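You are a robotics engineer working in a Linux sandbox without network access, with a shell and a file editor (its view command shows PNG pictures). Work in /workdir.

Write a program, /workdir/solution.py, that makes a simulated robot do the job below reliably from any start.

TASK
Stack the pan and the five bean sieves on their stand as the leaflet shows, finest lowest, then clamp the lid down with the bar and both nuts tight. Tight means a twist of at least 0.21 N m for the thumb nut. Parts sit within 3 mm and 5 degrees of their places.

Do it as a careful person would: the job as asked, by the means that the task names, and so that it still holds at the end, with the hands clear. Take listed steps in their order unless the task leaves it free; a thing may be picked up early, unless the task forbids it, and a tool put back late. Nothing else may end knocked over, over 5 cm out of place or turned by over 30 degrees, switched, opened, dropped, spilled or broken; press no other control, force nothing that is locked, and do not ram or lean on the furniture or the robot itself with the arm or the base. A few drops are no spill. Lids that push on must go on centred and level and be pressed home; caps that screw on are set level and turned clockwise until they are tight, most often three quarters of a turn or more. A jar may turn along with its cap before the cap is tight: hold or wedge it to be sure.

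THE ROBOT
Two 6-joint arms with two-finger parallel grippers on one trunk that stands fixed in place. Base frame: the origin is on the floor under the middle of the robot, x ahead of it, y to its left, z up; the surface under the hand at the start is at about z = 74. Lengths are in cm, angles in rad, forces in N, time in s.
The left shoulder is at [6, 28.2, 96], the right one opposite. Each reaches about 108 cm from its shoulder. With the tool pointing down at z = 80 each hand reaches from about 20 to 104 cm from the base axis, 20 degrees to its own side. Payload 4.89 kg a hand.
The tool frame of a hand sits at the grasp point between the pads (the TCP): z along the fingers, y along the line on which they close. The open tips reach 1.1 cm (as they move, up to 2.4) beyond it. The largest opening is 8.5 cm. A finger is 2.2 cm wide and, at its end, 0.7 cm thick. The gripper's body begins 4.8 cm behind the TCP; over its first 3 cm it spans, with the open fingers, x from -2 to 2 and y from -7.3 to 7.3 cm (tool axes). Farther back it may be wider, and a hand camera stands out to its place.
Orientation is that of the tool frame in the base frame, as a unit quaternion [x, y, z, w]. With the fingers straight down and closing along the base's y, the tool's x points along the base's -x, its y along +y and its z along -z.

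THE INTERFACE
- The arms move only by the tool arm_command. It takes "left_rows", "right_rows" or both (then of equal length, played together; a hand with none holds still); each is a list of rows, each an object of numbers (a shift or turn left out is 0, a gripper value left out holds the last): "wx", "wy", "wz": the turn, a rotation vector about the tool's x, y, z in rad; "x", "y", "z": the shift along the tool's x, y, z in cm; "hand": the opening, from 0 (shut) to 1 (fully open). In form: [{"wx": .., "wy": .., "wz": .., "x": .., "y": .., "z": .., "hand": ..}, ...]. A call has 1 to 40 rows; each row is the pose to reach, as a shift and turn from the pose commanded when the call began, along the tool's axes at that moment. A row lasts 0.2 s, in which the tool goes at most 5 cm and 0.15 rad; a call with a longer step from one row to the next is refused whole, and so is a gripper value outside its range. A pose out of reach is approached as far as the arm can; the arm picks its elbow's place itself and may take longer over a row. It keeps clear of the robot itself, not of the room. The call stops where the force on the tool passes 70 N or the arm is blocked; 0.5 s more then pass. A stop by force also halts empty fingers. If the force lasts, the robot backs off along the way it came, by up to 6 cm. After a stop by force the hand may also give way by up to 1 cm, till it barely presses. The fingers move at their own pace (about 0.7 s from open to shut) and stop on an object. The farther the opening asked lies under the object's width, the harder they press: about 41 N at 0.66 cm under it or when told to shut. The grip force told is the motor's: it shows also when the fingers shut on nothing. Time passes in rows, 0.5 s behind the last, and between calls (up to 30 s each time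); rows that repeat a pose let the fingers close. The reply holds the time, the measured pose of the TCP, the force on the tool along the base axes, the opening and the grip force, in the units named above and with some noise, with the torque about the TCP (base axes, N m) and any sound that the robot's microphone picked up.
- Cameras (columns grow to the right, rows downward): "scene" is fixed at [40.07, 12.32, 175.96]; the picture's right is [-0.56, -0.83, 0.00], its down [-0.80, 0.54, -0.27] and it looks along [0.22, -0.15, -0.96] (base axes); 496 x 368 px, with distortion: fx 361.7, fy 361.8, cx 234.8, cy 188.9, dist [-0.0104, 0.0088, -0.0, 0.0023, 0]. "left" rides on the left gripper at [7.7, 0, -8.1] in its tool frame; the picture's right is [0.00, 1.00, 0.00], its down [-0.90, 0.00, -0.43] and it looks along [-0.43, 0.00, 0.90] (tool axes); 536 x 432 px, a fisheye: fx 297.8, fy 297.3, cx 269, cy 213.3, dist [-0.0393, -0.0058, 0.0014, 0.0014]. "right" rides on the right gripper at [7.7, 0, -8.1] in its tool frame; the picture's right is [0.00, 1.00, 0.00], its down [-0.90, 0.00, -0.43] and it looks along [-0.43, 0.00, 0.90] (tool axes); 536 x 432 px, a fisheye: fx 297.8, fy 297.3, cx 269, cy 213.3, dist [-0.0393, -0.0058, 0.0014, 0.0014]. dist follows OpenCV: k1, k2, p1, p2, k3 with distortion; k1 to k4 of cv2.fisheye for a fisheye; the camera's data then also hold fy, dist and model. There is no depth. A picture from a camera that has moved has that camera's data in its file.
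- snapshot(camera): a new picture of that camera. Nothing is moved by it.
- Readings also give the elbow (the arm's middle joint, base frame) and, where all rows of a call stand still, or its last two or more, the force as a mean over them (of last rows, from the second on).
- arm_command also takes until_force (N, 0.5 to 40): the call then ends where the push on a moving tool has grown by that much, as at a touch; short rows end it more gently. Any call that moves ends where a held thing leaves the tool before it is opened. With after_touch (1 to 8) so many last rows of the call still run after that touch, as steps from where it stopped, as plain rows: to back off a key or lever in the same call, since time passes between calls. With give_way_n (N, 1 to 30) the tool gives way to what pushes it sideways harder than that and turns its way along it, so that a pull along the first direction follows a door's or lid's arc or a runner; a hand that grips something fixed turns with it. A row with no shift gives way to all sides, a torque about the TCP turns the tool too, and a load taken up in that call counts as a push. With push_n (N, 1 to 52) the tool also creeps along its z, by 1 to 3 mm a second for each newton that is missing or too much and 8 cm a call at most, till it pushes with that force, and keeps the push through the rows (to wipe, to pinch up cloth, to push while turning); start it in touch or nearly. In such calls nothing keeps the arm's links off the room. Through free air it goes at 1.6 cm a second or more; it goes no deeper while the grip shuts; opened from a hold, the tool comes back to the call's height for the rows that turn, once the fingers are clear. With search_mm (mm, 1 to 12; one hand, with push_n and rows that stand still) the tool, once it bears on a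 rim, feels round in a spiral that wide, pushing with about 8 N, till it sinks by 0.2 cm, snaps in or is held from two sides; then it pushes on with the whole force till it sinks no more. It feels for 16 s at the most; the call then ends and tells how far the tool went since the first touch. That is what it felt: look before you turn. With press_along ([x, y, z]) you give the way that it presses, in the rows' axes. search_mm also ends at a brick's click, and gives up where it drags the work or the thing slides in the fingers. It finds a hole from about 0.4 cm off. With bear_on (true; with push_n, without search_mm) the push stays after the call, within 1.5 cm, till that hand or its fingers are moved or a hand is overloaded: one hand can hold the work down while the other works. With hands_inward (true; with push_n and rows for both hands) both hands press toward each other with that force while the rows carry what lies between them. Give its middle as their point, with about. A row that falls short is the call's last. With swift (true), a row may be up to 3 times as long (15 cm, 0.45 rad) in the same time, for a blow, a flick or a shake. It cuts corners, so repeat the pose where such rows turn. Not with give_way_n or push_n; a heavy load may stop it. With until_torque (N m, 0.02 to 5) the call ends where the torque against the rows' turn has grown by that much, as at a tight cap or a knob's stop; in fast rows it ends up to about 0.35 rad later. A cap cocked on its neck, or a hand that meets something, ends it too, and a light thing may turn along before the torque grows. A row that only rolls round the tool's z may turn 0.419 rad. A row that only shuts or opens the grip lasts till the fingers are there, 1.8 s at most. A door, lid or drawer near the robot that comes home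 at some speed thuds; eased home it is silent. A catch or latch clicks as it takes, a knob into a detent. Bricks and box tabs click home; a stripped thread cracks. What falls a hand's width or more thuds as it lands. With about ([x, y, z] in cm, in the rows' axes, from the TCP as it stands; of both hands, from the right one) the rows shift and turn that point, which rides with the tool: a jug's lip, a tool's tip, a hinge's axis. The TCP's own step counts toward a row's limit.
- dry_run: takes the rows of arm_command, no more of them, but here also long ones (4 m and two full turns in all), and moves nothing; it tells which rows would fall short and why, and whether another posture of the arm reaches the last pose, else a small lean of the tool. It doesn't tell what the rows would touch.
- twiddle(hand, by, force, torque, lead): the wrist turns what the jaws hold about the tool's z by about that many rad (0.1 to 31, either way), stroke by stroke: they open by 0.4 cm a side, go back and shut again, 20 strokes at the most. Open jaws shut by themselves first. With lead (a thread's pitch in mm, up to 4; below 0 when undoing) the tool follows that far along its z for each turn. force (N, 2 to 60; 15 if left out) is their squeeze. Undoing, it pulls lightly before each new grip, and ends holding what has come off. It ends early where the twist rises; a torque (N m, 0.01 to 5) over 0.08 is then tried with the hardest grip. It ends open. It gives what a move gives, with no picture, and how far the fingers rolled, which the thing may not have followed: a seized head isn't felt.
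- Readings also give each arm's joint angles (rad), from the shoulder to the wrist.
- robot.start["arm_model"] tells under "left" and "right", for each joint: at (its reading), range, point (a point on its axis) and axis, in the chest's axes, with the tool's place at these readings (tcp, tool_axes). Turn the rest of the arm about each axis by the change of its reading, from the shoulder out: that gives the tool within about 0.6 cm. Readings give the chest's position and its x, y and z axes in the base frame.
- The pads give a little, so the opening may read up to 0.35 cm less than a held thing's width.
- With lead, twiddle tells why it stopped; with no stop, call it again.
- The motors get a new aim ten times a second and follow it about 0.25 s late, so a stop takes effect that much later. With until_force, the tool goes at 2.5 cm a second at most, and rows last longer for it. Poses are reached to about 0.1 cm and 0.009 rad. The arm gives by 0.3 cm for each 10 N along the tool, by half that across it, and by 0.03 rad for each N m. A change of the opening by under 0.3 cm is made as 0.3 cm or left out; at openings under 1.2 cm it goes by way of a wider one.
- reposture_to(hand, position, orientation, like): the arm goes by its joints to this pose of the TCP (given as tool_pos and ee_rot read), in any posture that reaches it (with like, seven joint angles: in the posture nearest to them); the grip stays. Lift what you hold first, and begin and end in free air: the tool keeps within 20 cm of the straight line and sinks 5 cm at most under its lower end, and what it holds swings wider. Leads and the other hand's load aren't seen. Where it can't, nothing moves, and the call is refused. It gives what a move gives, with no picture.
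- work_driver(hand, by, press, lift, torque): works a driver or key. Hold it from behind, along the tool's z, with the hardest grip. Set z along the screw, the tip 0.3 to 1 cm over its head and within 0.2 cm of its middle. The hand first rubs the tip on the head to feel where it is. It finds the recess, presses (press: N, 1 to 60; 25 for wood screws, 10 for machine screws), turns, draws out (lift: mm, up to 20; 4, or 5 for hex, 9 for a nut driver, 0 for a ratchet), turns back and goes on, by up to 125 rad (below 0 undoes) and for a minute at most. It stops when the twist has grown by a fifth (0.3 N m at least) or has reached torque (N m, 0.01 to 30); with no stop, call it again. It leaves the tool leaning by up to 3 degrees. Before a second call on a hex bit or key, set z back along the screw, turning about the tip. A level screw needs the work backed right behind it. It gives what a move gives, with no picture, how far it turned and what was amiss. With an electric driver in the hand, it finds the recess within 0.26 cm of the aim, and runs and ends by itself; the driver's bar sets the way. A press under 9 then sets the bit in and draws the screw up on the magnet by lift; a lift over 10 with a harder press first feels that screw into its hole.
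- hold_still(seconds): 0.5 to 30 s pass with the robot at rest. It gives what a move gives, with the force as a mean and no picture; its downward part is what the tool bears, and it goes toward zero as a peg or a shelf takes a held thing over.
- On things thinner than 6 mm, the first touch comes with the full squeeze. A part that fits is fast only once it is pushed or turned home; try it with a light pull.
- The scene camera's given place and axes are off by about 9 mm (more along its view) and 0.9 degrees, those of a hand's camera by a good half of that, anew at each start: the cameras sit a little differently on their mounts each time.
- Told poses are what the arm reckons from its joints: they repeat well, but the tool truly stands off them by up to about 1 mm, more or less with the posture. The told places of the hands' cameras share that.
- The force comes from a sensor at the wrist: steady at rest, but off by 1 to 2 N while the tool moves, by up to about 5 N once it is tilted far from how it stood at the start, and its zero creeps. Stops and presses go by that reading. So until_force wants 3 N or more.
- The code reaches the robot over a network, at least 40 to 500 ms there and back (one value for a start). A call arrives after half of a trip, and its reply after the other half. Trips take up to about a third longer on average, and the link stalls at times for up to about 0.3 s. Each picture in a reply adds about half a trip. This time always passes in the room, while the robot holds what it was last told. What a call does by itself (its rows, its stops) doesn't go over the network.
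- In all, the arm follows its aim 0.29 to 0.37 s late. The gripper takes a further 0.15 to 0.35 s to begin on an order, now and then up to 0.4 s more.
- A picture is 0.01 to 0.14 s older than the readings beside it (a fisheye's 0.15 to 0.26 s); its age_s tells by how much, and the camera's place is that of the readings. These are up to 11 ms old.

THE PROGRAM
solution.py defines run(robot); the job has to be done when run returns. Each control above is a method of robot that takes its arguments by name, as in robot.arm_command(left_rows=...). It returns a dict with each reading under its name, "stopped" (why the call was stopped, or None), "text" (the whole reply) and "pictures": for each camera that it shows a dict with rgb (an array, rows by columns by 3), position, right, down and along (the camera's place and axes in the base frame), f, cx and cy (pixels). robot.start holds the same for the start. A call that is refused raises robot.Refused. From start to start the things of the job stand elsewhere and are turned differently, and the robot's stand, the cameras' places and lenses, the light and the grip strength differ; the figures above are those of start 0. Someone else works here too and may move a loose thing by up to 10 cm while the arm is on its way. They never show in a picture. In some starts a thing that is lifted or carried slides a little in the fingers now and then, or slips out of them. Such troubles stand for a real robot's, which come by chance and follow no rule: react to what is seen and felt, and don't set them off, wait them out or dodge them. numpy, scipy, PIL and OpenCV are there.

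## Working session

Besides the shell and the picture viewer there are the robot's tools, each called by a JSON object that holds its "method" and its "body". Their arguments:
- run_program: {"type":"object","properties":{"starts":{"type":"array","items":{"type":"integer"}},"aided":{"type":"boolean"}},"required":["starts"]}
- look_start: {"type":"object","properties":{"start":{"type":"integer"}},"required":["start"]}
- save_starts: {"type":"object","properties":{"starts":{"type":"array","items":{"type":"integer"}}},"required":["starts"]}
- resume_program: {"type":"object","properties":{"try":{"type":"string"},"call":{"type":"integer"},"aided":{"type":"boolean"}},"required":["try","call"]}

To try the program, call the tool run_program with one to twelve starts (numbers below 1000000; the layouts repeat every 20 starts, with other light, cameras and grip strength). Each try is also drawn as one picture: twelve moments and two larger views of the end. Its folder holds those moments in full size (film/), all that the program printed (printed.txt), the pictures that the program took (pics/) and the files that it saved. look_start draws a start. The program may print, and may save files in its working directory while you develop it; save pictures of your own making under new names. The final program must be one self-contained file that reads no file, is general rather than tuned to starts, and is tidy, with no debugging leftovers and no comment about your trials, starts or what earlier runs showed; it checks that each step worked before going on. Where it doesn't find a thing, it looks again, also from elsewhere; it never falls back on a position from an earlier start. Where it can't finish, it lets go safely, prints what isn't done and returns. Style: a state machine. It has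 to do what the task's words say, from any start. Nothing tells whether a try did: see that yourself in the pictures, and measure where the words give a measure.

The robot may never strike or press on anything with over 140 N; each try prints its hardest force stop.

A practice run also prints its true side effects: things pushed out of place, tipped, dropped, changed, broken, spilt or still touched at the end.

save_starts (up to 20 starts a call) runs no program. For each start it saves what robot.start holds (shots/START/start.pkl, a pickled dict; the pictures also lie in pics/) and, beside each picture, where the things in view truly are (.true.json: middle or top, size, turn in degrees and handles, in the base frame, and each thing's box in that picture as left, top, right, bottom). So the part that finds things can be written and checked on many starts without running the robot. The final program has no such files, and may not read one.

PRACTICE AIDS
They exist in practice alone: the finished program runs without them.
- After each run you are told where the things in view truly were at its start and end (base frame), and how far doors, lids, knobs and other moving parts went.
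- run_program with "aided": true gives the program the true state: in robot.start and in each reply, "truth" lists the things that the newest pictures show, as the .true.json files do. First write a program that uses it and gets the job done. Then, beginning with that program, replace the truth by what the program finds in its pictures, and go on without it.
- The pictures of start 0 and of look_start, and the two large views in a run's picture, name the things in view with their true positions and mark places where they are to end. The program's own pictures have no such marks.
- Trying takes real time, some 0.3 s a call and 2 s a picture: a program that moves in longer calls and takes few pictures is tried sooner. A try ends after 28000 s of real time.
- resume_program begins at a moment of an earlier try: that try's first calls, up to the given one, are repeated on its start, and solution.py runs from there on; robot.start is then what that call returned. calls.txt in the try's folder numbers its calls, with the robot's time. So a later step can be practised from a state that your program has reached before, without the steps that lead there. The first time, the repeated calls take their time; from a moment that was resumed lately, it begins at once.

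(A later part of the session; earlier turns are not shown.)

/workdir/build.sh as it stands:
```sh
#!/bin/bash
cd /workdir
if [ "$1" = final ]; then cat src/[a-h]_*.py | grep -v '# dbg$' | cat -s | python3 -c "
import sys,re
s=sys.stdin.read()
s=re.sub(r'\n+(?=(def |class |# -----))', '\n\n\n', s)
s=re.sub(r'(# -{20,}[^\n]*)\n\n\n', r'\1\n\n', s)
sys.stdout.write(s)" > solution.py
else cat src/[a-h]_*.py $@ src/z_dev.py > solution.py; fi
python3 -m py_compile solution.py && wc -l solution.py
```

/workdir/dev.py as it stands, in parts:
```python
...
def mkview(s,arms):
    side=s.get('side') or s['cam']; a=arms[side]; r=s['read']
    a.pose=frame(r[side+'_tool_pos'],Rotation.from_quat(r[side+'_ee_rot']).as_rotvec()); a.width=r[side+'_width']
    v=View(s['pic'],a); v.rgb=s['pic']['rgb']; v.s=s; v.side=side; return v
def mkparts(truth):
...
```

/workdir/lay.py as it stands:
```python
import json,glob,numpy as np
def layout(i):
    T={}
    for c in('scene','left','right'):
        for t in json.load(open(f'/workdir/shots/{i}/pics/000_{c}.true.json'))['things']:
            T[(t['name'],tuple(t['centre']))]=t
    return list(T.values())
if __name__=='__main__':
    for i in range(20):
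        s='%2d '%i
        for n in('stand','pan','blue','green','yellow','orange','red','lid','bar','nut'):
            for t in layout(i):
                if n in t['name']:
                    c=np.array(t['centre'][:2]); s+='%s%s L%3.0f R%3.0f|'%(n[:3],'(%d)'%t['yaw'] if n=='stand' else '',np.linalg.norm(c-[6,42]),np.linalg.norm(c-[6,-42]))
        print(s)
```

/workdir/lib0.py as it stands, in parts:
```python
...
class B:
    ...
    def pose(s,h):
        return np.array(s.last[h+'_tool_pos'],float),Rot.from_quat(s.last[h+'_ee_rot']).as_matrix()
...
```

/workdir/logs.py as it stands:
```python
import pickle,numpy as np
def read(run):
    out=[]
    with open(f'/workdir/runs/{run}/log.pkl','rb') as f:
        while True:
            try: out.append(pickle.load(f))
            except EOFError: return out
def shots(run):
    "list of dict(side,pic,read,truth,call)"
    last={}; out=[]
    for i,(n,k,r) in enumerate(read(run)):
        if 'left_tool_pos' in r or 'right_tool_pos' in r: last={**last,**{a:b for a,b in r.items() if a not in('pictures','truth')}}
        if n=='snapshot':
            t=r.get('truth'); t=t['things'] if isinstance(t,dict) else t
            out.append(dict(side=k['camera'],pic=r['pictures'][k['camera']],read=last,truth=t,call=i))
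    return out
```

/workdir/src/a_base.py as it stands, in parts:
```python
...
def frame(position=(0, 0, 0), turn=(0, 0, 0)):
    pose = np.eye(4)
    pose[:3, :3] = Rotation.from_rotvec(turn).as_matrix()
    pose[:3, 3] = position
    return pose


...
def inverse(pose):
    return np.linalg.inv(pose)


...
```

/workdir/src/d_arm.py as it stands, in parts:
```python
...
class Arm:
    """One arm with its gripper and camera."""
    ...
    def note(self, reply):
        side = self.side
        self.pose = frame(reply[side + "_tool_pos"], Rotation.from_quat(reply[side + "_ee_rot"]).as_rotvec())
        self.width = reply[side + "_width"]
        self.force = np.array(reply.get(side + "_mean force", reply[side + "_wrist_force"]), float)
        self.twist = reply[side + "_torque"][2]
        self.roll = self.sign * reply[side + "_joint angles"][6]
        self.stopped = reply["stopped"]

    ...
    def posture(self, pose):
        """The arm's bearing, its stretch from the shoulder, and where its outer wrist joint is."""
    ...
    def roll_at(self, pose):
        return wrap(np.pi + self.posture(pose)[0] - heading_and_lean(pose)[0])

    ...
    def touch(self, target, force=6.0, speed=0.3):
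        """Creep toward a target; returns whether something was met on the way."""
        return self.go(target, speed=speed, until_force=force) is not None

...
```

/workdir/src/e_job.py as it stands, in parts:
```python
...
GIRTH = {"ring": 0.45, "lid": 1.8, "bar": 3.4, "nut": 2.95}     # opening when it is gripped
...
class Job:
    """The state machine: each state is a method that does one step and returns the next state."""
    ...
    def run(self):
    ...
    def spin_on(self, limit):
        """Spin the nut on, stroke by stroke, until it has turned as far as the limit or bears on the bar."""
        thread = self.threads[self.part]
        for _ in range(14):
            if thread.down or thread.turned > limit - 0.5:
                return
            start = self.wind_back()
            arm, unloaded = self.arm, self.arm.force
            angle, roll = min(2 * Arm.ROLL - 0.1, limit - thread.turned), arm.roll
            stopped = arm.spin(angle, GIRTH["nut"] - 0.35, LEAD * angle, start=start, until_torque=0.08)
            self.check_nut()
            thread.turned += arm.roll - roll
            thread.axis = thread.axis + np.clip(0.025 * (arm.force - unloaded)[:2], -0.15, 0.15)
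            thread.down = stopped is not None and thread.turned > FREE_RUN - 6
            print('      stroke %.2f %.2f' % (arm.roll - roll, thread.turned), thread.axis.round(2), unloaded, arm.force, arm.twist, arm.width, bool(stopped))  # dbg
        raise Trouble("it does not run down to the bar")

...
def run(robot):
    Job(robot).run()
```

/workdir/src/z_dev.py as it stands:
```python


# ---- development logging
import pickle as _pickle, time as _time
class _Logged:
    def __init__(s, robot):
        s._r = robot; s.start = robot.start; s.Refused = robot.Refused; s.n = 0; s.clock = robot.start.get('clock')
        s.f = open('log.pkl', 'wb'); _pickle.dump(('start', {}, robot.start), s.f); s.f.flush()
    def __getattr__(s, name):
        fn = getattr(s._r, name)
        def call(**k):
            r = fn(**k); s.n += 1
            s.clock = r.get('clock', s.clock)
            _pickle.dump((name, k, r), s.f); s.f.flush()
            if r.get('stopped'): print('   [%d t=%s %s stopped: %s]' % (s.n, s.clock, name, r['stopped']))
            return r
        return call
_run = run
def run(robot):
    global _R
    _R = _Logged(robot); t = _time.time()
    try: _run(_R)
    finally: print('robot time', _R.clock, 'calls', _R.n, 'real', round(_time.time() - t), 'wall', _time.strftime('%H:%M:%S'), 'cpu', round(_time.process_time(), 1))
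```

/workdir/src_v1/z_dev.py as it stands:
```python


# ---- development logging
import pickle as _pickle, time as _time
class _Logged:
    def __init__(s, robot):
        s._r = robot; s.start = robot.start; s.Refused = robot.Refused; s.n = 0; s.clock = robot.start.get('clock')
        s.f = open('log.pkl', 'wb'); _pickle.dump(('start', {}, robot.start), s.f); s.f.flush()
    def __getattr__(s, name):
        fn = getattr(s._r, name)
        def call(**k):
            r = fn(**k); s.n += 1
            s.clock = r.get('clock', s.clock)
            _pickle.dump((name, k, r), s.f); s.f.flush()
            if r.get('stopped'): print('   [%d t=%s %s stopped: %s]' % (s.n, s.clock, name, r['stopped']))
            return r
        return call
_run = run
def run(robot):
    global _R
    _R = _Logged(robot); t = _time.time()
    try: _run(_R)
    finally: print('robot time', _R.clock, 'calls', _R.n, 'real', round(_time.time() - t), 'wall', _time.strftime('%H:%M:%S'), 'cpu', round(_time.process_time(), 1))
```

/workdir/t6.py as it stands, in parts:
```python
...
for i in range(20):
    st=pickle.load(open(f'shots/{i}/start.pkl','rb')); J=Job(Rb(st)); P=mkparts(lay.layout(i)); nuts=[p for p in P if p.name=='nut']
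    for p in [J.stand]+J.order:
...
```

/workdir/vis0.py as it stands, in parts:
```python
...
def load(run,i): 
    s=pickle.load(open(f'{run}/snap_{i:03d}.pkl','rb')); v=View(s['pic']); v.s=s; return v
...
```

```bash
cd /workdir && cat > mock.py <<'E'
import sys
from dev import *
import lay
class Mock:
    class Refused(Exception): pass
    def __init__(s,i):
        s.start=pickle.load(open(f'shots/{i}/start.pkl','rb')); s.clock=0; s.n=0; s.arms={a:Arm(s,a) for a in('left','right')}; s.w={'left':8.5,'right':8.5}; s.J=None; s.tw=0
    def reply(s,stopped=None):
        r={'stopped':stopped}; s.n+=1
        for k,a in s.arms.items():
            r[k+'_tool_pos']=a.pose[:3,3]; r[k+'_ee_rot']=Rotation.from_matrix(a.pose[:3,:3]).as_quat(); r[k+'_width']=s.w[k]
            r[k+'_wrist_force']=[0,0,0]; r[k+'_torque']=[0,0,s.tw]; r[k+'_joint angles']=[0]*6+[a.sign*a.roll_at(a.pose)]
        return r
    def hold_still(s,seconds): s.clock+=seconds+.6; return s.reply()
    def arm_command(s,**k):
        stop=None; J=s.J; s.tw=0
        for side,a in s.arms.items():
            rows=k.get(side+'_rows')
            if not rows: continue
            assert len(rows)<=40,len(rows); p0=a.pose; prev=np.eye(4)
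            for r in rows:
                st=frame([r[x] for x in'xyz'],[r['w'+x] for x in'xyz']); d=inverse(prev)@st; prev=st; w=Rotation.from_matrix(d[:3,:3]).as_rotvec()
                assert np.linalg.norm(d[:3,3])<=5 and (np.linalg.norm(w)<=.15 or (np.linalg.norm(w[:2])<1e-3 and abs(w[2])<.419)),(d,w)
                if 'hand' in r: assert 0<=r['hand']<=1; s.w[side]=max(r['hand']*8.5,GIRTH[J.part.kind])
                th=J.threads.get(J.part)
                if th and len(rows)==5 and rows[-1]['z']==-0.55: continue
                if th and len(rows)==2 and rows[-1]['z']==0.4: continue
                a.pose=p0@st; s.clock+=.2
                if abs(a.roll_at(a.pose))>2.96: print('ROLL',a.roll_at(a.pose))
                if a.posture(a.pose)[1]>81.2: print('STRETCH',a.posture(a.pose)[1])
                if th and s.w[side]<3:
                    th.real=getattr(th,'real',0)+w[2]; s.tw=max(0,.3*(th.real-38.5))
                    if 'until_torque' in k and s.tw>.08: stop='torque'; break
                if 'until_force' in k and J.hold is not None and (a.pose@J.hold)[2,3]<J.goal[2,3]: stop='touch'; break
        s.clock+=.7; return s.reply(stop)
for i in map(int,sys.argv[1:]):
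    R=Mock(i); J=R.J=Job(R); P=mkparts(lay.layout(i)); nuts=[p for p in P if p.name=='nut']
    T={p:(nuts.pop() if p.kind=='nut' else [q for q in P if q.name==p.name][0]).pose for p in [J.stand]+J.order}
    def find(part,*a):
        if part.pose is None: part.pose=T[part]
        return True
    J.find=find; J.watch_stand=lambda v:True; J.seated=lambda *a:True
    Arm.look=lambda a:type('V',(),dict(hand=a.pose.copy(),arm=a))
    in_hand=lambda v,p,e:e; calibrate=lambda a,v,m,o:[p.pose for p in m]; agreement=lambda *a:1; fit=lambda v,p,pose,*a:pose
    J.run(); print(R.clock,R.n)
E
python3 mock.py 18 | cut -c1-150 | tail -120; python3 mock.py 1 7 9 10 12 | grep -E "Done|Not|ROLL|STRETCH|: |^[0-9]"
```

```text
== survey pan right t 0 call 0Traceback (most recent call last):
  File "/workdir/mock.py", line 45, in <module>
    J.run(); print(R.clock,R.n)
    ~~~~~^^
  File "/workdir/src/e_job.py", line 60, in run
    state = state()
  File "/workdir/src/e_job.py", line 340, in survey
    self.measure_camera([view for view in views if view.arm is arm])
    ~~~~~~~~~~~~~~~~~~~^^^^^^^^^^^^^^^^^^^^^^^^^^^^^^^^^^^^^^^^^^^^^
  File "/workdir/src/e_job.py", line 353, in measure_camera
    for part, pose in zip(marks, calibrate(arm, views, marks, self.others)):
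                                 ~~~~~~~~~^^^^^^^^^^^^^^^^^^^^^^^^^^^^^^^^
  File "/workdir/src/c_vision.py", line 159, in calibrate
    own = {(i, view): fit([view], part, part.pose, others(part), 1.2) for i, part in enumerate(parts) for view in views}
                      ~~~^^^^^^^^^^^^^^^^^^^^^^^^^^^^^^^^^^^^^^^^^^^^
  File "/workdir/src/c_vision.py", line 149, in fit
    pose, reach = slide(views, part, pose, others, reach), reach / 2.5
                  ~~~~~^^^^^^^^^^^^^^^^^^^^^^^^^^^^^^^^^^
  File "/workdir/src/c_vision.py", line 118, in slide
    lines = outlines(views, part, pose, others, 1.5 * reach)
  File "/workdir/src/c_vision.py", line 113, in outlines
    return [line for line in (Outline(view, part, pose, others, reach) for view in views) if line.count]
                             ^^^^^^^^^^^^^^^^^^^^^^^^^^^^^^^^^^^^^^^^^^^^^^^^^^^^^^^^^^^^
  File "/workdir/src/c_vision.py", line 113, in <genexpr>
    return [line for line in (Outline(view, part, pose, others, reach) for view in views) if line.count]
                              ~~~~~~~^^^^^^^^^^^^^^^^^^^^^^^^^^^^^^^^^
  File "/workdir/src/c_vision.py", line 53, in __init__
    points, along, outward, tone = part.edges(carry(inverse(pose), view.camera[:3, 3]))
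                                                                   ^^^^^^^^^^^
AttributeError: type object 'V' has no attribute 'camera'
Traceback (most recent call last):
  File "/workdir/mock.py", line 45, in <module>
    J.run(); print(R.clock,R.n)
    ~~~~~^^
  File "/workdir/src/e_job.py", line 60, in run
    state = state()
  File "/workdir/src/e_job.py", line 340, in survey
    self.measure_camera([view for view in views if view.arm is arm])
    ~~~~~~~~~~~~~~~~~~~^^^^^^^^^^^^^^^^^^^^^^^^^^^^^^^^^^^^^^^^^^^^^
  File "/workdir/src/e_job.py", line 353, in measure_camera
    for part, pose in zip(marks, calibrate(arm, views, marks, self.others)):
                                 ~~~~~~~~~^^^^^^^^^^^^^^^^^^^^^^^^^^^^^^^^
  File "/workdir/src/c_vision.py", line 159, in calibrate
    own = {(i, view): fit([view], part, part.pose, others(part), 1.2) for i, part in enumerate(parts) for view in views}
                      ~~~^^^^^^^^^^^^^^^^^^^^^^^^^^^^^^^^^^^^^^^^^^^^
  File "/workdir/src/c_vision.py", line 149, in fit
    pose, reach = slide(views, part, pose, others, reach), reach / 2.5
                  ~~~~~^^^^^^^^^^^^^^^^^^^^^^^^^^^^^^^^^^
  File "/workdir/src/c_vision.py", line 118, in slide
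    lines = outlines(views, part, pose, others, 1.5 * reach)
  File "/workdir/src/c_vision.py", line 113, in outlines
    return [line for line in (Outline(view, part, pose, others, reach) for view in views) if line.count]
                             ^^^^^^^^^^^^^^^^^^^^^^^^^^^^^^^^^^^^^^^^^^^^^^^^^^^^^^^^^^^^
  File "/workdir/src/c_vision.py", line 113, in <genexpr>
    return [line for line in (Outline(view, part, pose, others, reach) for view in views) if line.count]
                              ~~~~~~~^^^^^^^^^^^^^^^^^^^^^^^^^^^^^^^^^
  File "/workdir/src/c_vision.py", line 53, in __init__
    points, along, outward, tone = part.edges(carry(inverse(pose), view.camera[:3, 3]))
                                                                   ^^^^^^^^^^^
AttributeError: type object 'V' has no attribute 'camera'
```

```bash
cd /workdir && sed -i 's/^    in_hand=lambda v,p,e:e.*/    import dev; dev.in_hand=lambda v,p,e:e; dev.calibrate=lambda a,v,m,o:[p.pose for p in m]; dev.agreement=lambda *a:1; dev.fit=lambda v,p,pose,*a:pose/' mock.py && python3 mock.py 18 | cut -c1-150 | tail -100; python3 mock.py 1 7 9 10 12 | grep -E "Done|Not|ROLL|STRETCH|: |^[0-9]"
```

```text
== sight orange right t 143.30000000000035 call 61
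      mark yellow (58.40 -8.30 84.40 t 0.0 0.0 y -93.0) 1 off [0. 0. 0.]
== lower orange right t 147.00000000000017 call 62
      touched True short -0.23 [-0.  0.] [0. 0. 0.]
== inspect orange right t 152.89999999999992 call 65
== accept orange right t 155.69999999999982 call 67
== approach orange right t 155.69999999999982 call 67
      grasp right (31.10 -2.86 77.80 t 0.0 0.0 y -105.0) moved 0.00 gap 11.18 drag None
== take red right t 159.19999999999965 call 68
      grip 0.45 [0. 0. 0.] (31.10 -2.86 77.80 t -0.0 -0.0 y -105.0)
== sight red right t 166.19999999999936 call 72
      mark orange (58.40 -8.30 87.20 t 0.0 0.0 y -93.0) 1 off [0. 0. 0.]
== lower red right t 170.09999999999917 call 73
      touched True short -0.23 [ 0. -0.] [0. 0. 0.]
== inspect red right t 175.79999999999893 call 76
== accept red right t 178.59999999999883 call 78
== approach red right t 178.59999999999883 call 78
      grasp right (72.70 -17.80 78.10 t 0.0 0.0 y -165.0) moved 0.00 gap 3.92 drag None
== take lid right t 181.69999999999868 call 79
      grip 1.8 [0. 0. 0.] (72.70 -17.80 78.10 t 0.0 0.0 y -165.0)
== sight lid right t 188.6999999999984 call 83
      mark red (58.40 -8.30 90.00 t 0.0 0.0 y -93.0) 1 off [0. 0. 0.]
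== lower lid right t 191.99999999999824 call 84
      touched True short -0.23 [0. 0.] [0. 0. 0.]
== inspect lid right t 197.699999999998 call 87
== accept lid right t 200.2999999999979 call 89
== approach lid right t 200.2999999999979 call 89
      grasp right (48.00 -19.59 76.91 t -0.0 16.9 y -90.0) moved 0.00 gap 0.48 drag [-5.196  3.     0.   ]
== take bar right t 203.99999999999773 call 90
      grip 3.4 [0. 0. 0.] (48.00 -19.59 76.91 t -0.0 16.9 y -90.0)
== drag_clear bar right t 209.2999999999975 call 93
== approach bar right t 214.0999999999973 call 95
      grasp right (42.80 -9.00 76.60 t 0.0 0.0 y -90.0) moved 0.00 gap 3.32 drag None
== take bar right t 217.7999999999971 call 96
      grip 3.4 [0. 0. 0.] (42.80 -9.00 76.60 t -0.0 -0.0 y -90.0)
== sight bar right t 224.79999999999683 call 100
      mark lid (58.40 -8.30 92.80 t 0.0 0.0 y -93.0) 1 off [0. 0. 0.]
== lower bar right t 227.89999999999668 call 101
      touched True short -0.22 [-0. -0.] [0. 0. 0.]
== inspect bar right t 234.99999999999636 call 104
== accept bar right t 237.59999999999627 call 106
== approach bar right t 237.59999999999627 call 106
      grasp right (40.60 -20.00 76.80 t 0.0 0.0 y -165.0) moved 0.00 gap 9.47 drag None
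== take first nut right t 241.49999999999608 call 107
      grip 2.95 [0. 0. 0.] (40.60 -20.00 76.80 t -0.0 -0.0 y -165.0)
== sight first nut right t 248.4999999999958 call 111
      mark rod (58.80 -0.71 96.30 t 0.0 0.0 y -93.0) 1 off [0. 0. 0.]
== lower first nut right t 252.79999999999558 call 112
      touched True short -0.21 [0. 0.] [0. 0. 0.]
== mount_nut first nut right t 257.8999999999954 call 115
      pushed 2.6 [58.798 -0.71  98.486] [0. 0. 0.] 0
      pull 0.0 [0. 0. 0.] 2.95
== start_thread first nut right t 264.1999999999951 call 118
== run_down first nut right t 264.1999999999951 call 118
      stroke 5.60 8.20 [58.8  -0.71] [0. 0. 0.] [0. 0. 0.] 0 2.95 False
      stroke 5.60 13.80 [58.8  -0.71] [0. 0. 0.] [0. 0. 0.] 0 2.95 False
      stroke 5.60 19.40 [58.8  -0.71] [0. 0. 0.] [0. 0. 0.] 0 2.95 False
      stroke 5.60 25.00 [58.8  -0.71] [0. 0. 0.] [0. 0. 0.] 0 2.95 False
      stroke 5.60 30.60 [58.8  -0.71] [0. 0. 0.] [0. 0. 0.] 0 2.95 False
      stroke 4.40 35.00 [58.8  -0.71] [0. 0. 0.] [0. 0. 0.] 0 2.95 False
== approach first nut right t 314.9999999999926 call 132
      grasp right (57.35 -22.97 77.11 t 4.4 16.4 y -105.0) moved 0.00 gap 1.93 drag [-5.196 -3.     0.   ]
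== take second nut right t 321.7999999999923 call 134
      grip 2.95 [0. 0. 0.] (57.35 -22.97 77.11 t 4.4 16.4 y -105.0)
== drag_clear second nut right t 327.09999999999206 call 137
== approach second nut right t 331.89999999999185 call 139
      grasp right (52.30 -25.40 76.80 t 0.0 0.0 y -165.0) moved 0.00 gap 3.76 drag None
== take second nut right t 336.7999999999916 call 140
      grip 2.95 [0. 0. 0.] (52.30 -25.40 76.80 t -0.0 -0.0 y -165.0)
== sight second nut right t 343.7999999999913 call 144
      mark rod (58.00 -15.89 96.30 t 0.0 0.0 y -93.0) 1 off [0. 0. 0.]
== lower second nut right t 347.09999999999116 call 145
      touched True short -0.21 [-0.  0.] [0. 0. 0.]
== mount_nut second nut right t 352.19999999999095 call 148
      pushed 2.6 [ 58.002 -15.89   98.486] [0. 0. 0.] 0
      pull 0.0 [0. 0. 0.] 2.95
== start_thread second nut right t 358.4999999999907 call 151
== run_down second nut right t 358.4999999999907 call 151
      stroke 5.60 8.20 [ 58.   -15.89] [0. 0. 0.] [0. 0. 0.] 0 2.95 False
      stroke 5.60 13.80 [ 58.   -15.89] [0. 0. 0.] [0. 0. 0.] 0 2.95 False
      stroke 5.60 19.40 [ 58.   -15.89] [0. 0. 0.] [0. 0. 0.] 0 2.95 False
      stroke 5.60 25.00 [ 58.   -15.89] [0. 0. 0.] [0. 0. 0.] 0 2.95 False
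      stroke 5.60 30.60 [ 58.   -15.89] [0. 0. 0.] [0. 0. 0.] 0 2.95 False
      stroke 5.60 36.20 [ 58.   -15.89] [0. 0. 0.] [0. 0. 0.] 0 2.95 False
      stroke 2.61 38.81 [ 58.   -15.89] [0. 0. 0.] [0. 0. 0.] 0.09400000000001256 2.95 True
== tighten second nut right t 416.49999999998784 call 167
      stroke 4.11 39.11 [58.8  -0.71] [0. 0. 0.] [0. 0. 0.] 0.182000000000005 2.95 True
      twist -2.60 0.06 zero 0.18 [0. 0. 0.] 2.95 [58.798 -0.71  98.   ]
      twist -2.00 0.24 zero 0.18 [0. 0. 0.] 2.95 [58.798 -0.71  98.   ]
      twist -1.76 0.31 zero 0.18 [0. 0. 0.] 2.95 [58.798 -0.71  98.   ]
      twist -1.56 0.37 zero 0.18 [0. 0. 0.] 2.95 [58.798 -0.71  98.   ]
      twist -2.60 0.15 zero 0.00 [0. 0. 0.] 2.95 [ 58.002 -15.89   98.   ]
      twist -2.19 0.28 zero 0.00 [0. 0. 0.] 2.95 [ 58.002 -15.89   98.   ]
      twist -1.99 0.34 zero 0.00 [0. 0. 0.] 2.95 [ 58.002 -15.89   98.   ]
      twist -1.79 0.40 zero 0.00 [0. 0. 0.] 2.95 [ 58.002 -15.89   98.   ]
      twist -2.60 0.61 zero 0.00 [0. 0. 0.] 2.95 [58.798 -0.71  98.   ]
== review first nut right t 475.89999999998514 call 191
== finish first nut right t 483.0999999999848 call 193
Done: pan, sieves and lid are stacked, and the bar is clamped with both nuts tight.
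485.99999999998465 194
Done: pan, sieves and lid are stacked, and the bar is clamped with both nuts tight.
478.299999999985 189
Done: pan, sieves and lid are stacked, and the bar is clamped with both nuts tight.
480.1999999999849 188
Done: pan, sieves and lid are stacked, and the bar is clamped with both nuts tight.
480.9999999999849 190
Done: pan, sieves and lid are stacked, and the bar is clamped with both nuts tight.
462.4999999999857 183
Done: pan, sieves and lid are stacked, and the bar is clamped with both nuts tight.
466.59999999998547 182
```

```bash
cd /workdir && ./build.sh
```

```text
1479 solution.py
```

{"method": "run_program", "body": {"starts": [21,27,29,38], "aided": true}}

```text
start 21: the program ran to its end; ended at 615 s after 321 calls; force stops 0; side effects: none; picture: runs/012_start21/film.png
truly, at the start (base frame, cm): sieve stand middle [68.4, -10.3, 85.1], turned -91.0 degrees; silver catch pan middle [52.2, -31.2, 75.8], turned -18.0 degrees; blue sieve middle [60.8, 19.4, 75.8], turned -103.0 degrees; green sieve middle [70.6, -33.2, 75.8], turned -25.0 degrees; yellow sieve middle [80.0, 18.9, 75.8], turned 168.0 degrees; orange sieve middle [82.2, 1.5, 75.8], turned -91.0 degrees; red sieve middle [54.8, 5.0, 75.8], turned -88.0 degrees; sieve lid middle [82.3, -13.9, 75.7], turned 90.0 degrees; black clamp bar middle [58.0, -12.0, 74.6], turned -90.0 degrees; thumb nut middle [46.2, -13.3, 74.8], turned 32.0 degrees; thumb nut middle [86.2, -31.8, 74.8], turned 175.0 degrees; cork stopper middle [65.5, 30.0, 75.1], turned 90.0 degrees; cork stopper middle [72.3, 30.0, 75.1], turned 90.0 degrees; cork stopper middle [65.5, 36.8, 75.1], turned 90.0 degrees; cork stopper middle [79.1, 30.0, 75.1], turned 90.0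 degrees; cork stopper middle [72.3, 36.8, 75.1], turned 90.0 degrees
truly, at the end (base frame, cm): sieve stand middle [68.4, -10.3, 85.1], turned -91.0 degrees; silver catch pan middle [68.4, -10.3, 77.8], turned 13.0 degrees; blue sieve middle [68.5, -10.3, 80.6], turned -119.0 degrees; green sieve middle [68.5, -10.3, 83.4], turned 5.0 degrees; yellow sieve middle [68.5, -10.2, 86.2], turned 138.0 degrees; orange sieve middle [68.4, -10.2, 89.0], turned -62.0 degrees; red sieve middle [68.4, -10.2, 91.8], turned -104.0 degrees; sieve lid middle [68.4, -10.2, 94.5], turned 89.0 degrees; black clamp bar middle [68.4, -10.3, 94.6], turned -91.0 degrees; thumb nut middle [68.2, -17.9, 96.0], turned -1.0 degrees; thumb nut middle [68.5, -2.7, 96.0], turned 99.0 degrees; cork stopper middle [65.5, 36.8, 75.1], turned 90.0 degrees; cork stopper middle [65.5, 30.0, 75.1], turned 90.0 degrees
 the amount asked; the commanded pose is now the measured one]
      stroke 1.64 5.65 [68.66 -2.72] [0.7 0.7 0.6] [-0.4  0.4 -0.2] -0.02 2.99 True
   [280 t=487.3 arm_command stopped: stopped in row 9 (right hand): the torque grew by the amount asked; the commanded pose is now the measured one]
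      stroke 2.23 7.89 [68.67 -2.72] [0.  0.3 0. ] [0.4 0.1 0.6] -0.03 2.99 True
   [282 t=491.3 arm_command stopped: stopped in row 2 (right hand): the torque grew by the amount asked; the commanded pose is now the measured one]
      stroke 0.00 7.89 [68.68 -2.72] [0.5 0.5 0. ] [0.9 0.6 0.7] 0.02 2.96 True
   [284 t=497.0 arm_command stopped: stopped in row 16 (right hand): the torque grew by the amount asked; the commanded pose is now the measured one]
      stroke 4.39 12.28 [68.66 -2.72] [0.7 0.5 0.8] [0.2 0.4 0.7] -0.03 2.93 True
      stroke 5.62 17.90 [68.51 -2.8 ] [0.3 0.6 0.2] [-6.6 -2.5  1.2] 0.04 2.87 False
      stroke 5.62 23.52 [68.51 -2.81] [0.4 0.5 0.9] [0.3 0.2 0.8] 0.04 2.96 False
      stroke 5.61 29.12 [68.59 -2.74] [0.2 0.7 0.4] [3.2 3.3 0.6] 0.03 2.99 False
      stroke 5.61 34.73 [68.58 -2.65] [0.5 0.7 0.3] [0.3 4.3 0.6] 0.04 2.93 False
   [294 t=545.5 arm_command stopped: stopped in row 17 (right hand): the torque grew by the amount asked; the commanded pose is now the measured one]
      stroke 5.31 40.05 [68.61 -2.63] [0.5 0.5 0.4] [1.7 1.6 0.5] -0.18 2.87 True
== tighten second nut right t 548.4 call 296
      stroke 5.59 40.60 [ 68.27 -17.97] [0.2 0.7 0.9] [0.6 0.1 0.7] 0.09 2.99 False
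   [302 t=573.7 arm_command stopped: stopped in row 11 (right hand): the torque grew by the amount asked; the commanded pose is now the measured one]
      stroke 2.81 43.41 [ 68.26 -17.97] [0.6 0.3 0.4] [0.4 0.6 0.5] -0.01 2.96 True
      twist -2.61 0.56 zero 0.01 [0.5 0.8 0.4] 2.96 [ 68.22 -17.95  98.05]
      twist -2.61 0.41 zero 0.02 [ 1.9 -4.2  0.2] 2.93 [68.65 -2.74 98.02]
      twist -2.61 0.57 zero 0.01 [-0.3  0.8  0.5] 2.96 [ 68.29 -17.96  98.  ]
== review first nut right t 603.5 call 316
      stand (68.50 -10.32 74.00 t 0.0 0.0 y 88.9) 0.8790035587188612
      seated first nut (-0.01 -0.01 0.01 t 0.1 0.0 y -0.0) 0.9047619047619048
      seated second nut (0.13 0.01 -0.00 t -0.0 0.0 y 0.0) 0
      seated bar (0.08 -0.11 -0.08 t -0.0 -0.4 y 0.1) 0.9159663865546218
== finish first nut right t 611.3 call 320
All is stacked and both nuts are tight, but the last look did not bear that out.
robot time 614.6 calls 321 real 1531 wall 20:34:07 cpu 24.3

start 27: the program ran to its end; ended at 728 s after 334 calls; force stops 0; side effects: none; picture: runs/012_start27/film.png
truly, at the start (base frame, cm): sieve stand middle [58.1, -21.4, 85.1], turned -88.0 degrees; silver catch pan middle [69.2, -46.2, 75.8], turned 55.0 degrees; blue sieve middle [58.8, 3.6, 75.8], turned -99.0 degrees; green sieve middle [49.1, -56.5, 75.8], turned 90.0 degrees; yellow sieve middle [73.8, 9.1, 75.8], turned -97.0 degrees; orange sieve middle [72.3, -6.8, 75.8], turned -93.0 degrees; red sieve middle [34.2, -4.6, 75.8], turned -17.0 degrees; sieve lid middle [72.5, -22.4, 75.7], turned 84.0 degrees; black clamp bar middle [48.0, -22.0, 74.6], turned -90.0 degrees; thumb nut middle [47.6, -6.6, 74.8], turned 113.0 degrees; thumb nut middle [45.5, -36.6, 74.8],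 turned 74.0 degrees; cork stopper middle [55.5, 20.0, 75.1], turned 90.0 degrees; cork stopper middle [62.3, 20.0, 75.1], turned 90.0 degrees; cork stopper middle [55.5, 26.8, 75.1], turned 90.0 degrees; cork stopper middle [69.1, 20.0, 75.1], turned 90.0 degrees; cork stopper middle [62.3, 26.8, 75.1], turned 90.0 degrees
truly, at the end (base frame, cm): sieve stand middle [58.1, -21.4, 85.1], turned -88.0 degrees; silver catch pan middle [58.0, -21.4, 77.8], turned 131.0 degrees; blue sieve middle [58.0, -21.5, 80.6], turned -111.0 degrees; green sieve middle [58.1, -21.4, 83.4], turned 166.0 degrees; yellow sieve middle [58.1, -21.5, 86.2], turned -95.0 degrees; orange sieve middle [58.1, -21.5, 89.0], turned -32.0 degrees; red sieve middle [58.2, -21.5, 91.8], turned -44.0 degrees; sieve lid middle [58.2, -21.5, 94.5], turned 70.0 degrees; black clamp bar middle [58.2, -21.5, 94.6], turned -88.0 degrees; thumb nut middle [57.9, -13.8, 96.1], turned -16.0 degrees; thumb nut middle [58.3, -29.0, 95.9], turned -103.0 degrees; oak display block middle [59.5, 50.2, 75.6], turned -90.0 degrees; cork stopper middle [55.5, 26.8, 75.1], turned 90.0 degrees; cork stopper middle [62.3, 26.8, 75.1], turned 90.0 degrees; clear hood middle [72.5, 52.0, 78.5], turned -90.0 degrees; cork stopper middle [55.5, 20.0, 75.1], turned 90.0 degrees
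ghten second nut right t 588.2 call 292
   [295 t=597.3 arm_command stopped: stopped in row 13 (right hand): the torque grew by the amount asked; the commanded pose is now the measured one]
      stroke 3.71 38.72 [ 58.31 -28.9 ] [ 0.2 -1.1  0.6] [-0.5 -0.8  0.3] -0.05 2.99 True
      twist -2.60 0.04 zero 0.01 [ 0.1 -0.8  0.3] 2.99 [ 58.28 -28.92  98.01]
      twist -2.00 0.10 zero 0.01 [ 0.2 -1.   1.1] 2.99 [ 58.3 -28.9  98. ]
      twist -1.48 0.17 zero 0.01 [ 0.3 -1.1  0.2] 2.99 [ 58.33 -28.88  97.98]
      twist -1.10 0.25 zero 0.01 [-0.1 -1.  -0.1] 2.99 [ 58.35 -28.88  97.97]
      twist -0.87 0.03 zero 0.01 [-0.6 -0.9 -0.1] 2.93 [ 58.37 -28.89  97.97]
      twist -0.28 0.32 zero 0.01 [ 2.6 -3.   0.3] 2.93 [ 58.38 -28.92  97.96]
      twist -0.08 0.37 zero 0.01 [ 3.1 -2.5 -0.2] 2.93 [ 58.37 -28.93  97.96]
      twist -2.60 0.04 zero 0.01 [-2.1 -4.   0.8] 2.99 [ 57.78 -13.74  98.06]
      twist -2.00 0.03 zero 0.01 [-0.1 -1.9  0.8] 2.99 [ 57.8  -13.7   98.05]
      twist -1.39 0.05 zero 0.01 [ 2.2  1.5 -2.9] 2.99 [ 57.85 -13.67  98.04]
      twist -0.79 0.05 zero 0.01 [ 5.1  1.  -4.4] 2.99 [ 57.9  -13.68  98.04]
      twist -0.19 0.09 zero 0.01 [ 5.2  0.1 -4.1] 2.99 [ 57.95 -13.73  98.03]
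      twist 0.35 0.07 zero 0.01 [ 1.4 -2.9 -3.7] 2.93 [ 57.79 -13.75  98.06]
      twist -2.60 0.12 zero 0.00 [ 0.2 -1.6  3.1] 2.87 [ 57.8  -13.75  98.09]
      twist -2.12 0.28 zero 0.00 [2.2 1.6 1.1] 2.99 [ 57.8  -13.7   98.01]
      twist -1.92 0.09 zero 0.00 [2.6 2.  0.7] 2.93 [ 57.81 -13.69  97.99]
      twist -1.38 0.05 zero 0.00 [ 1.7 -1.9  0.8] 2.93 [ 57.86 -13.75  97.97]
      twist -0.78 0.32 zero 0.00 [ 4.3 -0.8  0.4] 2.87 [ 57.85 -13.75  97.97]
      twist -0.59 0.34 zero 0.00 [ 3.6 -2.3  0.2] 2.99 [ 57.85 -13.75  97.96]
      twist -0.38 0.16 zero 0.00 [ 2.4 -2.4  1. ] 2.96 [ 57.81 -13.78  97.95]
      twist 0.02 0.26 zero 0.00 [-0.2 -1.1 -0.6] 2.99 [ 57.77 -13.82  97.95]
      twist -2.61 0.41 zero 0.02 [ 0.3 -0.5  0. ] 2.93 [ 58.26 -28.91  98.05]
== review first nut right t 717.6 call 330
      stand (58.04 -21.29 74.00 t 0.0 0.0 y 91.6) 0.8085106382978723
      seated first nut (0.01 0.07 -0.02 t 0.3 -0.2 y 0.0) 0.875
      seated second nut (0.07 -0.04 0.01 t -0.0 0.3 y 0.0) 0.8275862068965517
      seated bar (0.00 -0.24 -0.23 t -0.4 -2.0 y -0.2) 0.8974358974358975
== finish first nut right t 724.5 call 333
Done: pan, sieves and lid are stacked, and the bar is clamped with both nuts tight.
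robot time 727.6 calls 334 real 2428 wall 20:49:05 cpu 24.9

start 29: the program ran to its end; ended at 906 s after 378 calls; force stops 0; side effects: none; picture: runs/012_start29/film.png
truly, at the start (base frame, cm): sieve stand middle [69.5, -5.0, 85.1], turned -90.0 degrees; silver catch pan middle [82.3, -22.8, 75.8], turned 90.0 degrees; blue sieve middle [45.6, 12.9, 75.8], turned 57.0 degrees; green sieve middle [71.9, -37.7, 75.8], turned -179.0 degrees; yellow sieve middle [76.9, 22.0, 75.8], turned -34.0 degrees; orange sieve middle [83.5, 6.5, 75.8], turned -90.0 degrees; red sieve middle [61.7, 12.7, 75.8], turned -97.0 degrees; sieve lid middle [83.5, -9.5, 75.7], turned 90.0 degrees; black clamp bar middle [50.9, -5.5, 74.6], turned 89.0 degrees; thumb nut middle [71.0, -18.6, 74.8], turned 172.0 degrees; thumb nut middle [58.5, -7.4, 74.8], turned -22.0 degrees; cork stopper middle [65.5, 35.0, 75.1], turned 90.0 degrees; cork stopper middle [65.5, 41.8, 75.1], turned 90.0 degrees; cork stopper middle [72.3, 35.0, 75.1], turned 90.0 degrees; cork stopper middle [72.3, 41.8, 75.1], turned 90.0 degrees; cork stopper middle [79.1, 35.0, 75.1], turned 90.0 degrees
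truly, at the end (base frame, cm): sieve stand middle [69.5, -5.0, 85.1], turned -90.0 degrees; silver catch pan middle [69.5, -4.9, 77.8], turned 121.0 degrees; blue sieve middle [69.6, -4.9, 80.6], turned 43.0 degrees; green sieve middle [69.6, -4.9, 83.4], turned -134.0 degrees; yellow sieve middle [69.6, -4.8, 86.2], turned -67.0 degrees; orange sieve middle [69.6, -4.8, 89.0], turned -61.0 degrees; red sieve middle [69.5, -4.9, 91.8], turned -114.0 degrees; sieve lid middle [69.6, -4.9, 94.5], turned 89.0 degrees; black clamp bar middle [69.6, -5.0, 94.6], turned 90.0 degrees; thumb nut middle [69.5, -12.6, 95.9], turned -88.0 degrees; thumb nut middle [69.5, 2.6, 96.0], turned 126.0 degrees; cork stopper middle [65.5, 41.8, 75.1], turned 90.0 degrees; cork stopper middle [65.5, 35.0, 75.1], turned 90.0 degrees
01 [-2.3 -3.7  0.1] 2.96 [ 69.49 -12.54  98.03]
      twist -1.32 0.20 zero -0.01 [ 2.1 -1.6 -0.7] 2.96 [ 69.5  -12.54  98.02]
      twist -1.00 0.23 zero -0.01 [ 1.8 -2.1 -0.2] 2.96 [ 69.5  -12.54  98.01]
      twist -0.74 0.23 zero -0.01 [ 2.  -2.8 -0.3] 2.96 [ 69.52 -12.54  98.01]
      twist -0.48 0.27 zero -0.01 [ 1.5 -3.4  0.1] 2.96 [ 69.52 -12.56  98.  ]
      twist -0.28 0.27 zero -0.01 [ 2.9 -2.7 -0.1] 3.0 [ 69.59 -12.55  98.04]
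      twist -0.07 0.14 zero -0.01 [ 1.5 -2.2 -0.5] 2.92 [ 69.62 -12.55  98.06]
      twist 0.36 0.16 zero -0.01 [ 0.1 -2.1 -0.4] 2.96 [ 69.57 -12.58  98.05]
      twist -2.60 0.09 zero 0.00 [-0.2  0.1  0. ] 3.0 [69.5   2.61 98.12]
      twist -2.06 0.07 zero 0.00 [-0.4 -0.2 -0.2] 3.0 [69.49  2.62 98.11]
      twist -1.48 0.10 zero 0.00 [ 0.   0.6 -0.1] 3.0 [69.49  2.62 98.09]
      twist -0.96 0.15 zero 0.00 [-0.2  0.2 -0.1] 3.0 [69.5   2.63 98.09]
      twist -0.54 0.08 zero 0.00 [-0.1  0.9  0.1] 2.92 [69.51  2.63 98.08]
      twist 0.02 0.18 zero 0.00 [-0.6 -0.2  0.2] 2.92 [69.52  2.63 98.08]
      twist -2.60 0.17 zero 0.00 [0.5 0.1 2.8] 2.96 [69.39  2.62 98.14]
      twist -2.22 0.20 zero 0.00 [-1.3  2.4 -0.9] 2.88 [69.35  2.69 98.1 ]
      twist -1.90 0.24 zero 0.00 [-2.2  3.1 -0.3] 2.88 [69.39  2.72 98.09]
      twist -1.66 0.24 zero 0.00 [ 1.6  4.7 -0.1] 2.88 [69.42  2.72 98.09]
      twist -1.43 0.23 zero 0.00 [ 0.7  4.7 -0.2] 2.88 [69.45  2.73 98.09]
      twist -1.17 0.25 zero 0.00 [ 2.   2.5 -0.1] 2.88 [69.49  2.72 98.1 ]
      twist -0.94 0.23 zero 0.00 [5.4 4.3 0.7] 2.92 [69.52  2.72 98.1 ]
      twist -0.68 0.28 zero 0.00 [4.8 4.1 0.7] 2.92 [69.54  2.71 98.09]
      twist -0.48 0.28 zero 0.00 [ 4.6  4.3 -0.2] 2.92 [69.58  2.69 98.09]
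      twist -0.28 0.28 zero 0.00 [6.6 2.9 0. ] 2.92 [69.59  2.67 98.08]
      twist -0.08 0.30 zero 0.00 [5.5 2.2 0. ] 2.92 [69.6   2.65 98.08]
      twist 0.12 0.33 zero 0.00 [ 6.   2.3 -0.1] 2.92 [69.58  2.64 98.07]
      twist -2.61 0.46 zero 0.02 [ 0.5 -1.9  0. ] 2.92 [ 69.47 -12.57  98.1 ]
== review first nut right t 892.9 call 373
      stand (69.54 -4.85 74.00 t 0.0 0.0 y 89.9) 0.8865248226950354
      seated first nut (-0.01 0.08 -0.01 t 0.3 0.1 y -0.0) 0.875
      seated second nut (0.05 0.00 -0.00 t 0.1 0.2 y -0.0) 0
      seated bar (0.04 -0.07 -0.06 t -0.8 -1.0 y 0.0) 0.9067796610169492
== finish first nut right t 901.8 call 377
All is stacked and both nuts are tight, but the last look did not bear that out.
robot time 906.0 calls 378 real 2898 wall 20:56:55 cpu 29.7

start 38: the program ran to its end; ended at 724 s after 370 calls; force stops 0; side effects: none; picture: runs/012_start38/film.png
truly, at the start (base frame, cm): sieve stand middle [58.4, -8.3, 85.1], turned -93.0 degrees; silver catch pan middle [72.4, -35.1, 75.8], turned 82.0 degrees; blue sieve middle [54.4, 15.8, 75.8], turned 84.0 degrees; green sieve middle [40.4, -40.6, 75.8], turned 19.0 degrees; yellow sieve middle [71.5, 17.4, 75.8], turned -76.0 degrees; orange sieve middle [73.0, 0.2, 75.8], turned -90.0 degrees; red sieve middle [36.1, -4.2, 75.8], turned 11.0 degrees; sieve lid middle [72.7, -17.8, 75.7], turned 90.0 degrees; black clamp bar middle [48.0, -12.0, 74.6], turned -90.0 degrees; thumb nut middle [57.5, -22.5, 74.8], turned 42.0 degrees; thumb nut middle [40.5, -20.0, 74.8], turned 84.0 degrees; cork stopper middle [55.5, 30.0, 75.1], turned 90.0 degrees; cork stopper middle [62.3, 30.0, 75.1], turned 90.0 degrees; cork stopper middle [55.5, 36.8, 75.1],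 turned 90.0 degrees; cork stopper middle [69.1, 30.0, 75.1], turned 90.0 degrees; cork stopper middle [62.3, 36.8, 75.1], turned 90.0 degrees
truly, at the end (base frame, cm): sieve stand middle [58.4, -8.3, 85.1], turned -93.0 degrees; silver catch pan middle [58.4, -8.3, 77.8], turned 109.0 degrees; blue sieve middle [58.4, -8.3, 80.6], turned 66.0 degrees; green sieve middle [58.4, -8.3, 83.4], turned 61.0 degrees; yellow sieve middle [58.4, -8.3, 86.2], turned -95.0 degrees; orange sieve middle [58.4, -8.3, 89.0], turned -48.0 degrees; red sieve middle [58.4, -8.2, 91.8], turned -10.0 degrees; sieve lid middle [58.4, -8.3, 94.5], turned 103.0 degrees; black clamp bar middle [58.4, -8.2, 94.6], turned -93.0 degrees; thumb nut middle [58.8, -0.7, 96.0], turned 17.0 degrees; thumb nut middle [58.0, -15.9, 96.0], turned -16.0 degrees; cork stopper middle [55.5, 36.8, 75.1], turned 90.0 degrees; cork stopper middle [55.5, 30.0, 75.1], turned 90.0 degrees; cork stopper middle [62.3, 36.8, 75.1], turned 90.0 degrees; oak display block middle [59.5, 60.2, 75.6], turned -90.0 degrees; cork stopper middle [62.3, 30.0, 75.1], turned 90.0 degrees
5 -0.6] [ 0.   0.6 -0.2] -0.06 3.01 True
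== tighten second nut right t 597.9 call 327
      twist -2.60 0.00 zero 0.03 [0.5 0.2 0.1] 3.01 [ 58.04 -15.87  98.03]
      twist -2.00 0.01 zero 0.03 [ 0.3  0.6 -0.1] 3.01 [ 58.03 -15.88  98.02]
      twist -1.40 -0.01 zero 0.03 [ 0.   0.4 -0.2] 3.01 [ 58.01 -15.9   98.  ]
      twist -0.80 0.03 zero 0.03 [-0.2  0.9 -3.4] 3.01 [ 57.99 -15.89  97.99]
      twist -0.20 0.05 zero 0.03 [-0.4  0.1 -3.5] 3.01 [ 57.96 -15.88  97.94]
      twist 0.40 0.05 zero 0.03 [ 0.1  0.5 -3.4] 3.01 [ 57.95 -15.86  97.93]
      twist -2.60 0.06 zero 0.01 [0.5 0.5 0.1] 3.01 [ 58.04 -15.85  98.02]
      twist -2.00 0.19 zero 0.01 [0.3 0.7 0.1] 3.01 [ 58.03 -15.87  98.01]
      twist -1.66 0.26 zero 0.01 [-1.6  0.   1.1] 3.01 [ 58.02 -15.87  98.  ]
      twist -1.46 0.31 zero 0.01 [1.9 0.8 0.1] 3.01 [ 58.02 -15.87  98.  ]
      twist -1.27 0.31 zero 0.01 [-0.6  0.3  0.3] 3.01 [ 58.01 -15.87  97.99]
      twist -1.06 0.23 zero 0.01 [-1.3  0.2 -0.4] 3.01 [ 58.01 -15.87  97.99]
      twist -0.80 0.07 zero 0.01 [ 0.   0.7 -1.3] 2.97 [ 58.01 -15.86  98.03]
      twist -0.23 0.37 zero 0.01 [-0.6 -0.5 -1.2] 2.9 [ 58.02 -15.84  98.05]
      twist -2.62 0.43 zero 0.01 [-2.3  2.3  3.2] 2.97 [58.8  -0.69 98.03]
      twist -2.60 0.25 zero 0.02 [-0.6 -0.4  0.8] 3.01 [ 58.04 -15.87  98.04]
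      twist -2.38 0.21 zero 0.02 [0.6 0.9 0.4] 2.9 [ 58.04 -15.87  98.04]
      twist -2.08 0.31 zero 0.02 [0.  0.4 0.4] 3.01 [ 58.02 -15.86  98.03]
      twist -1.88 0.13 zero 0.02 [0.1 0.7 0.4] 2.9 [ 58.01 -15.85  98.02]
      twist -1.42 0.16 zero 0.02 [0.7 0.7 0. ] 2.97 [ 58.02 -15.84  98.01]
      twist -1.02 0.33 zero 0.02 [0.3 0.8 0. ] 3.01 [ 58.03 -15.8   98.03]
      twist -0.81 0.21 zero 0.02 [ 0.4  0.8 -0.2] 2.9 [ 58.05 -15.79  98.03]
      twist -0.52 0.33 zero 0.02 [0.5 0.5 0.1] 3.01 [ 58.06 -15.82  98.02]
      twist -0.31 0.12 zero 0.02 [0.4 1.1 0. ] 2.9 [ 58.08 -15.82  98.02]
      twist 0.16 0.12 zero 0.02 [0.3 0.  0. ] 2.97 [ 58.08 -15.88  98.01]
== review first nut right t 717.9 call 366
      stand (58.48 -8.33 74.00 t 0.0 0.0 y 87.0) 0.9049295774647887
      seated first nut (-0.01 -0.03 -0.02 t 0.1 -0.0 y 0.0) 0.8518518518518519
      seated second nut (0.14 -0.02 0.00 t 0.1 0.1 y -0.0) 0
      seated bar (0.11 -0.08 -0.04 t -0.1 -0.3 y -0.0) 0.8907563025210085
== finish first nut right t 720.7 call 369
All is stacked and both nuts are tight, but the last look did not bear that out.
robot time 723.9 calls 370 real 2059 wall 20:42:54 cpu 31.4
```

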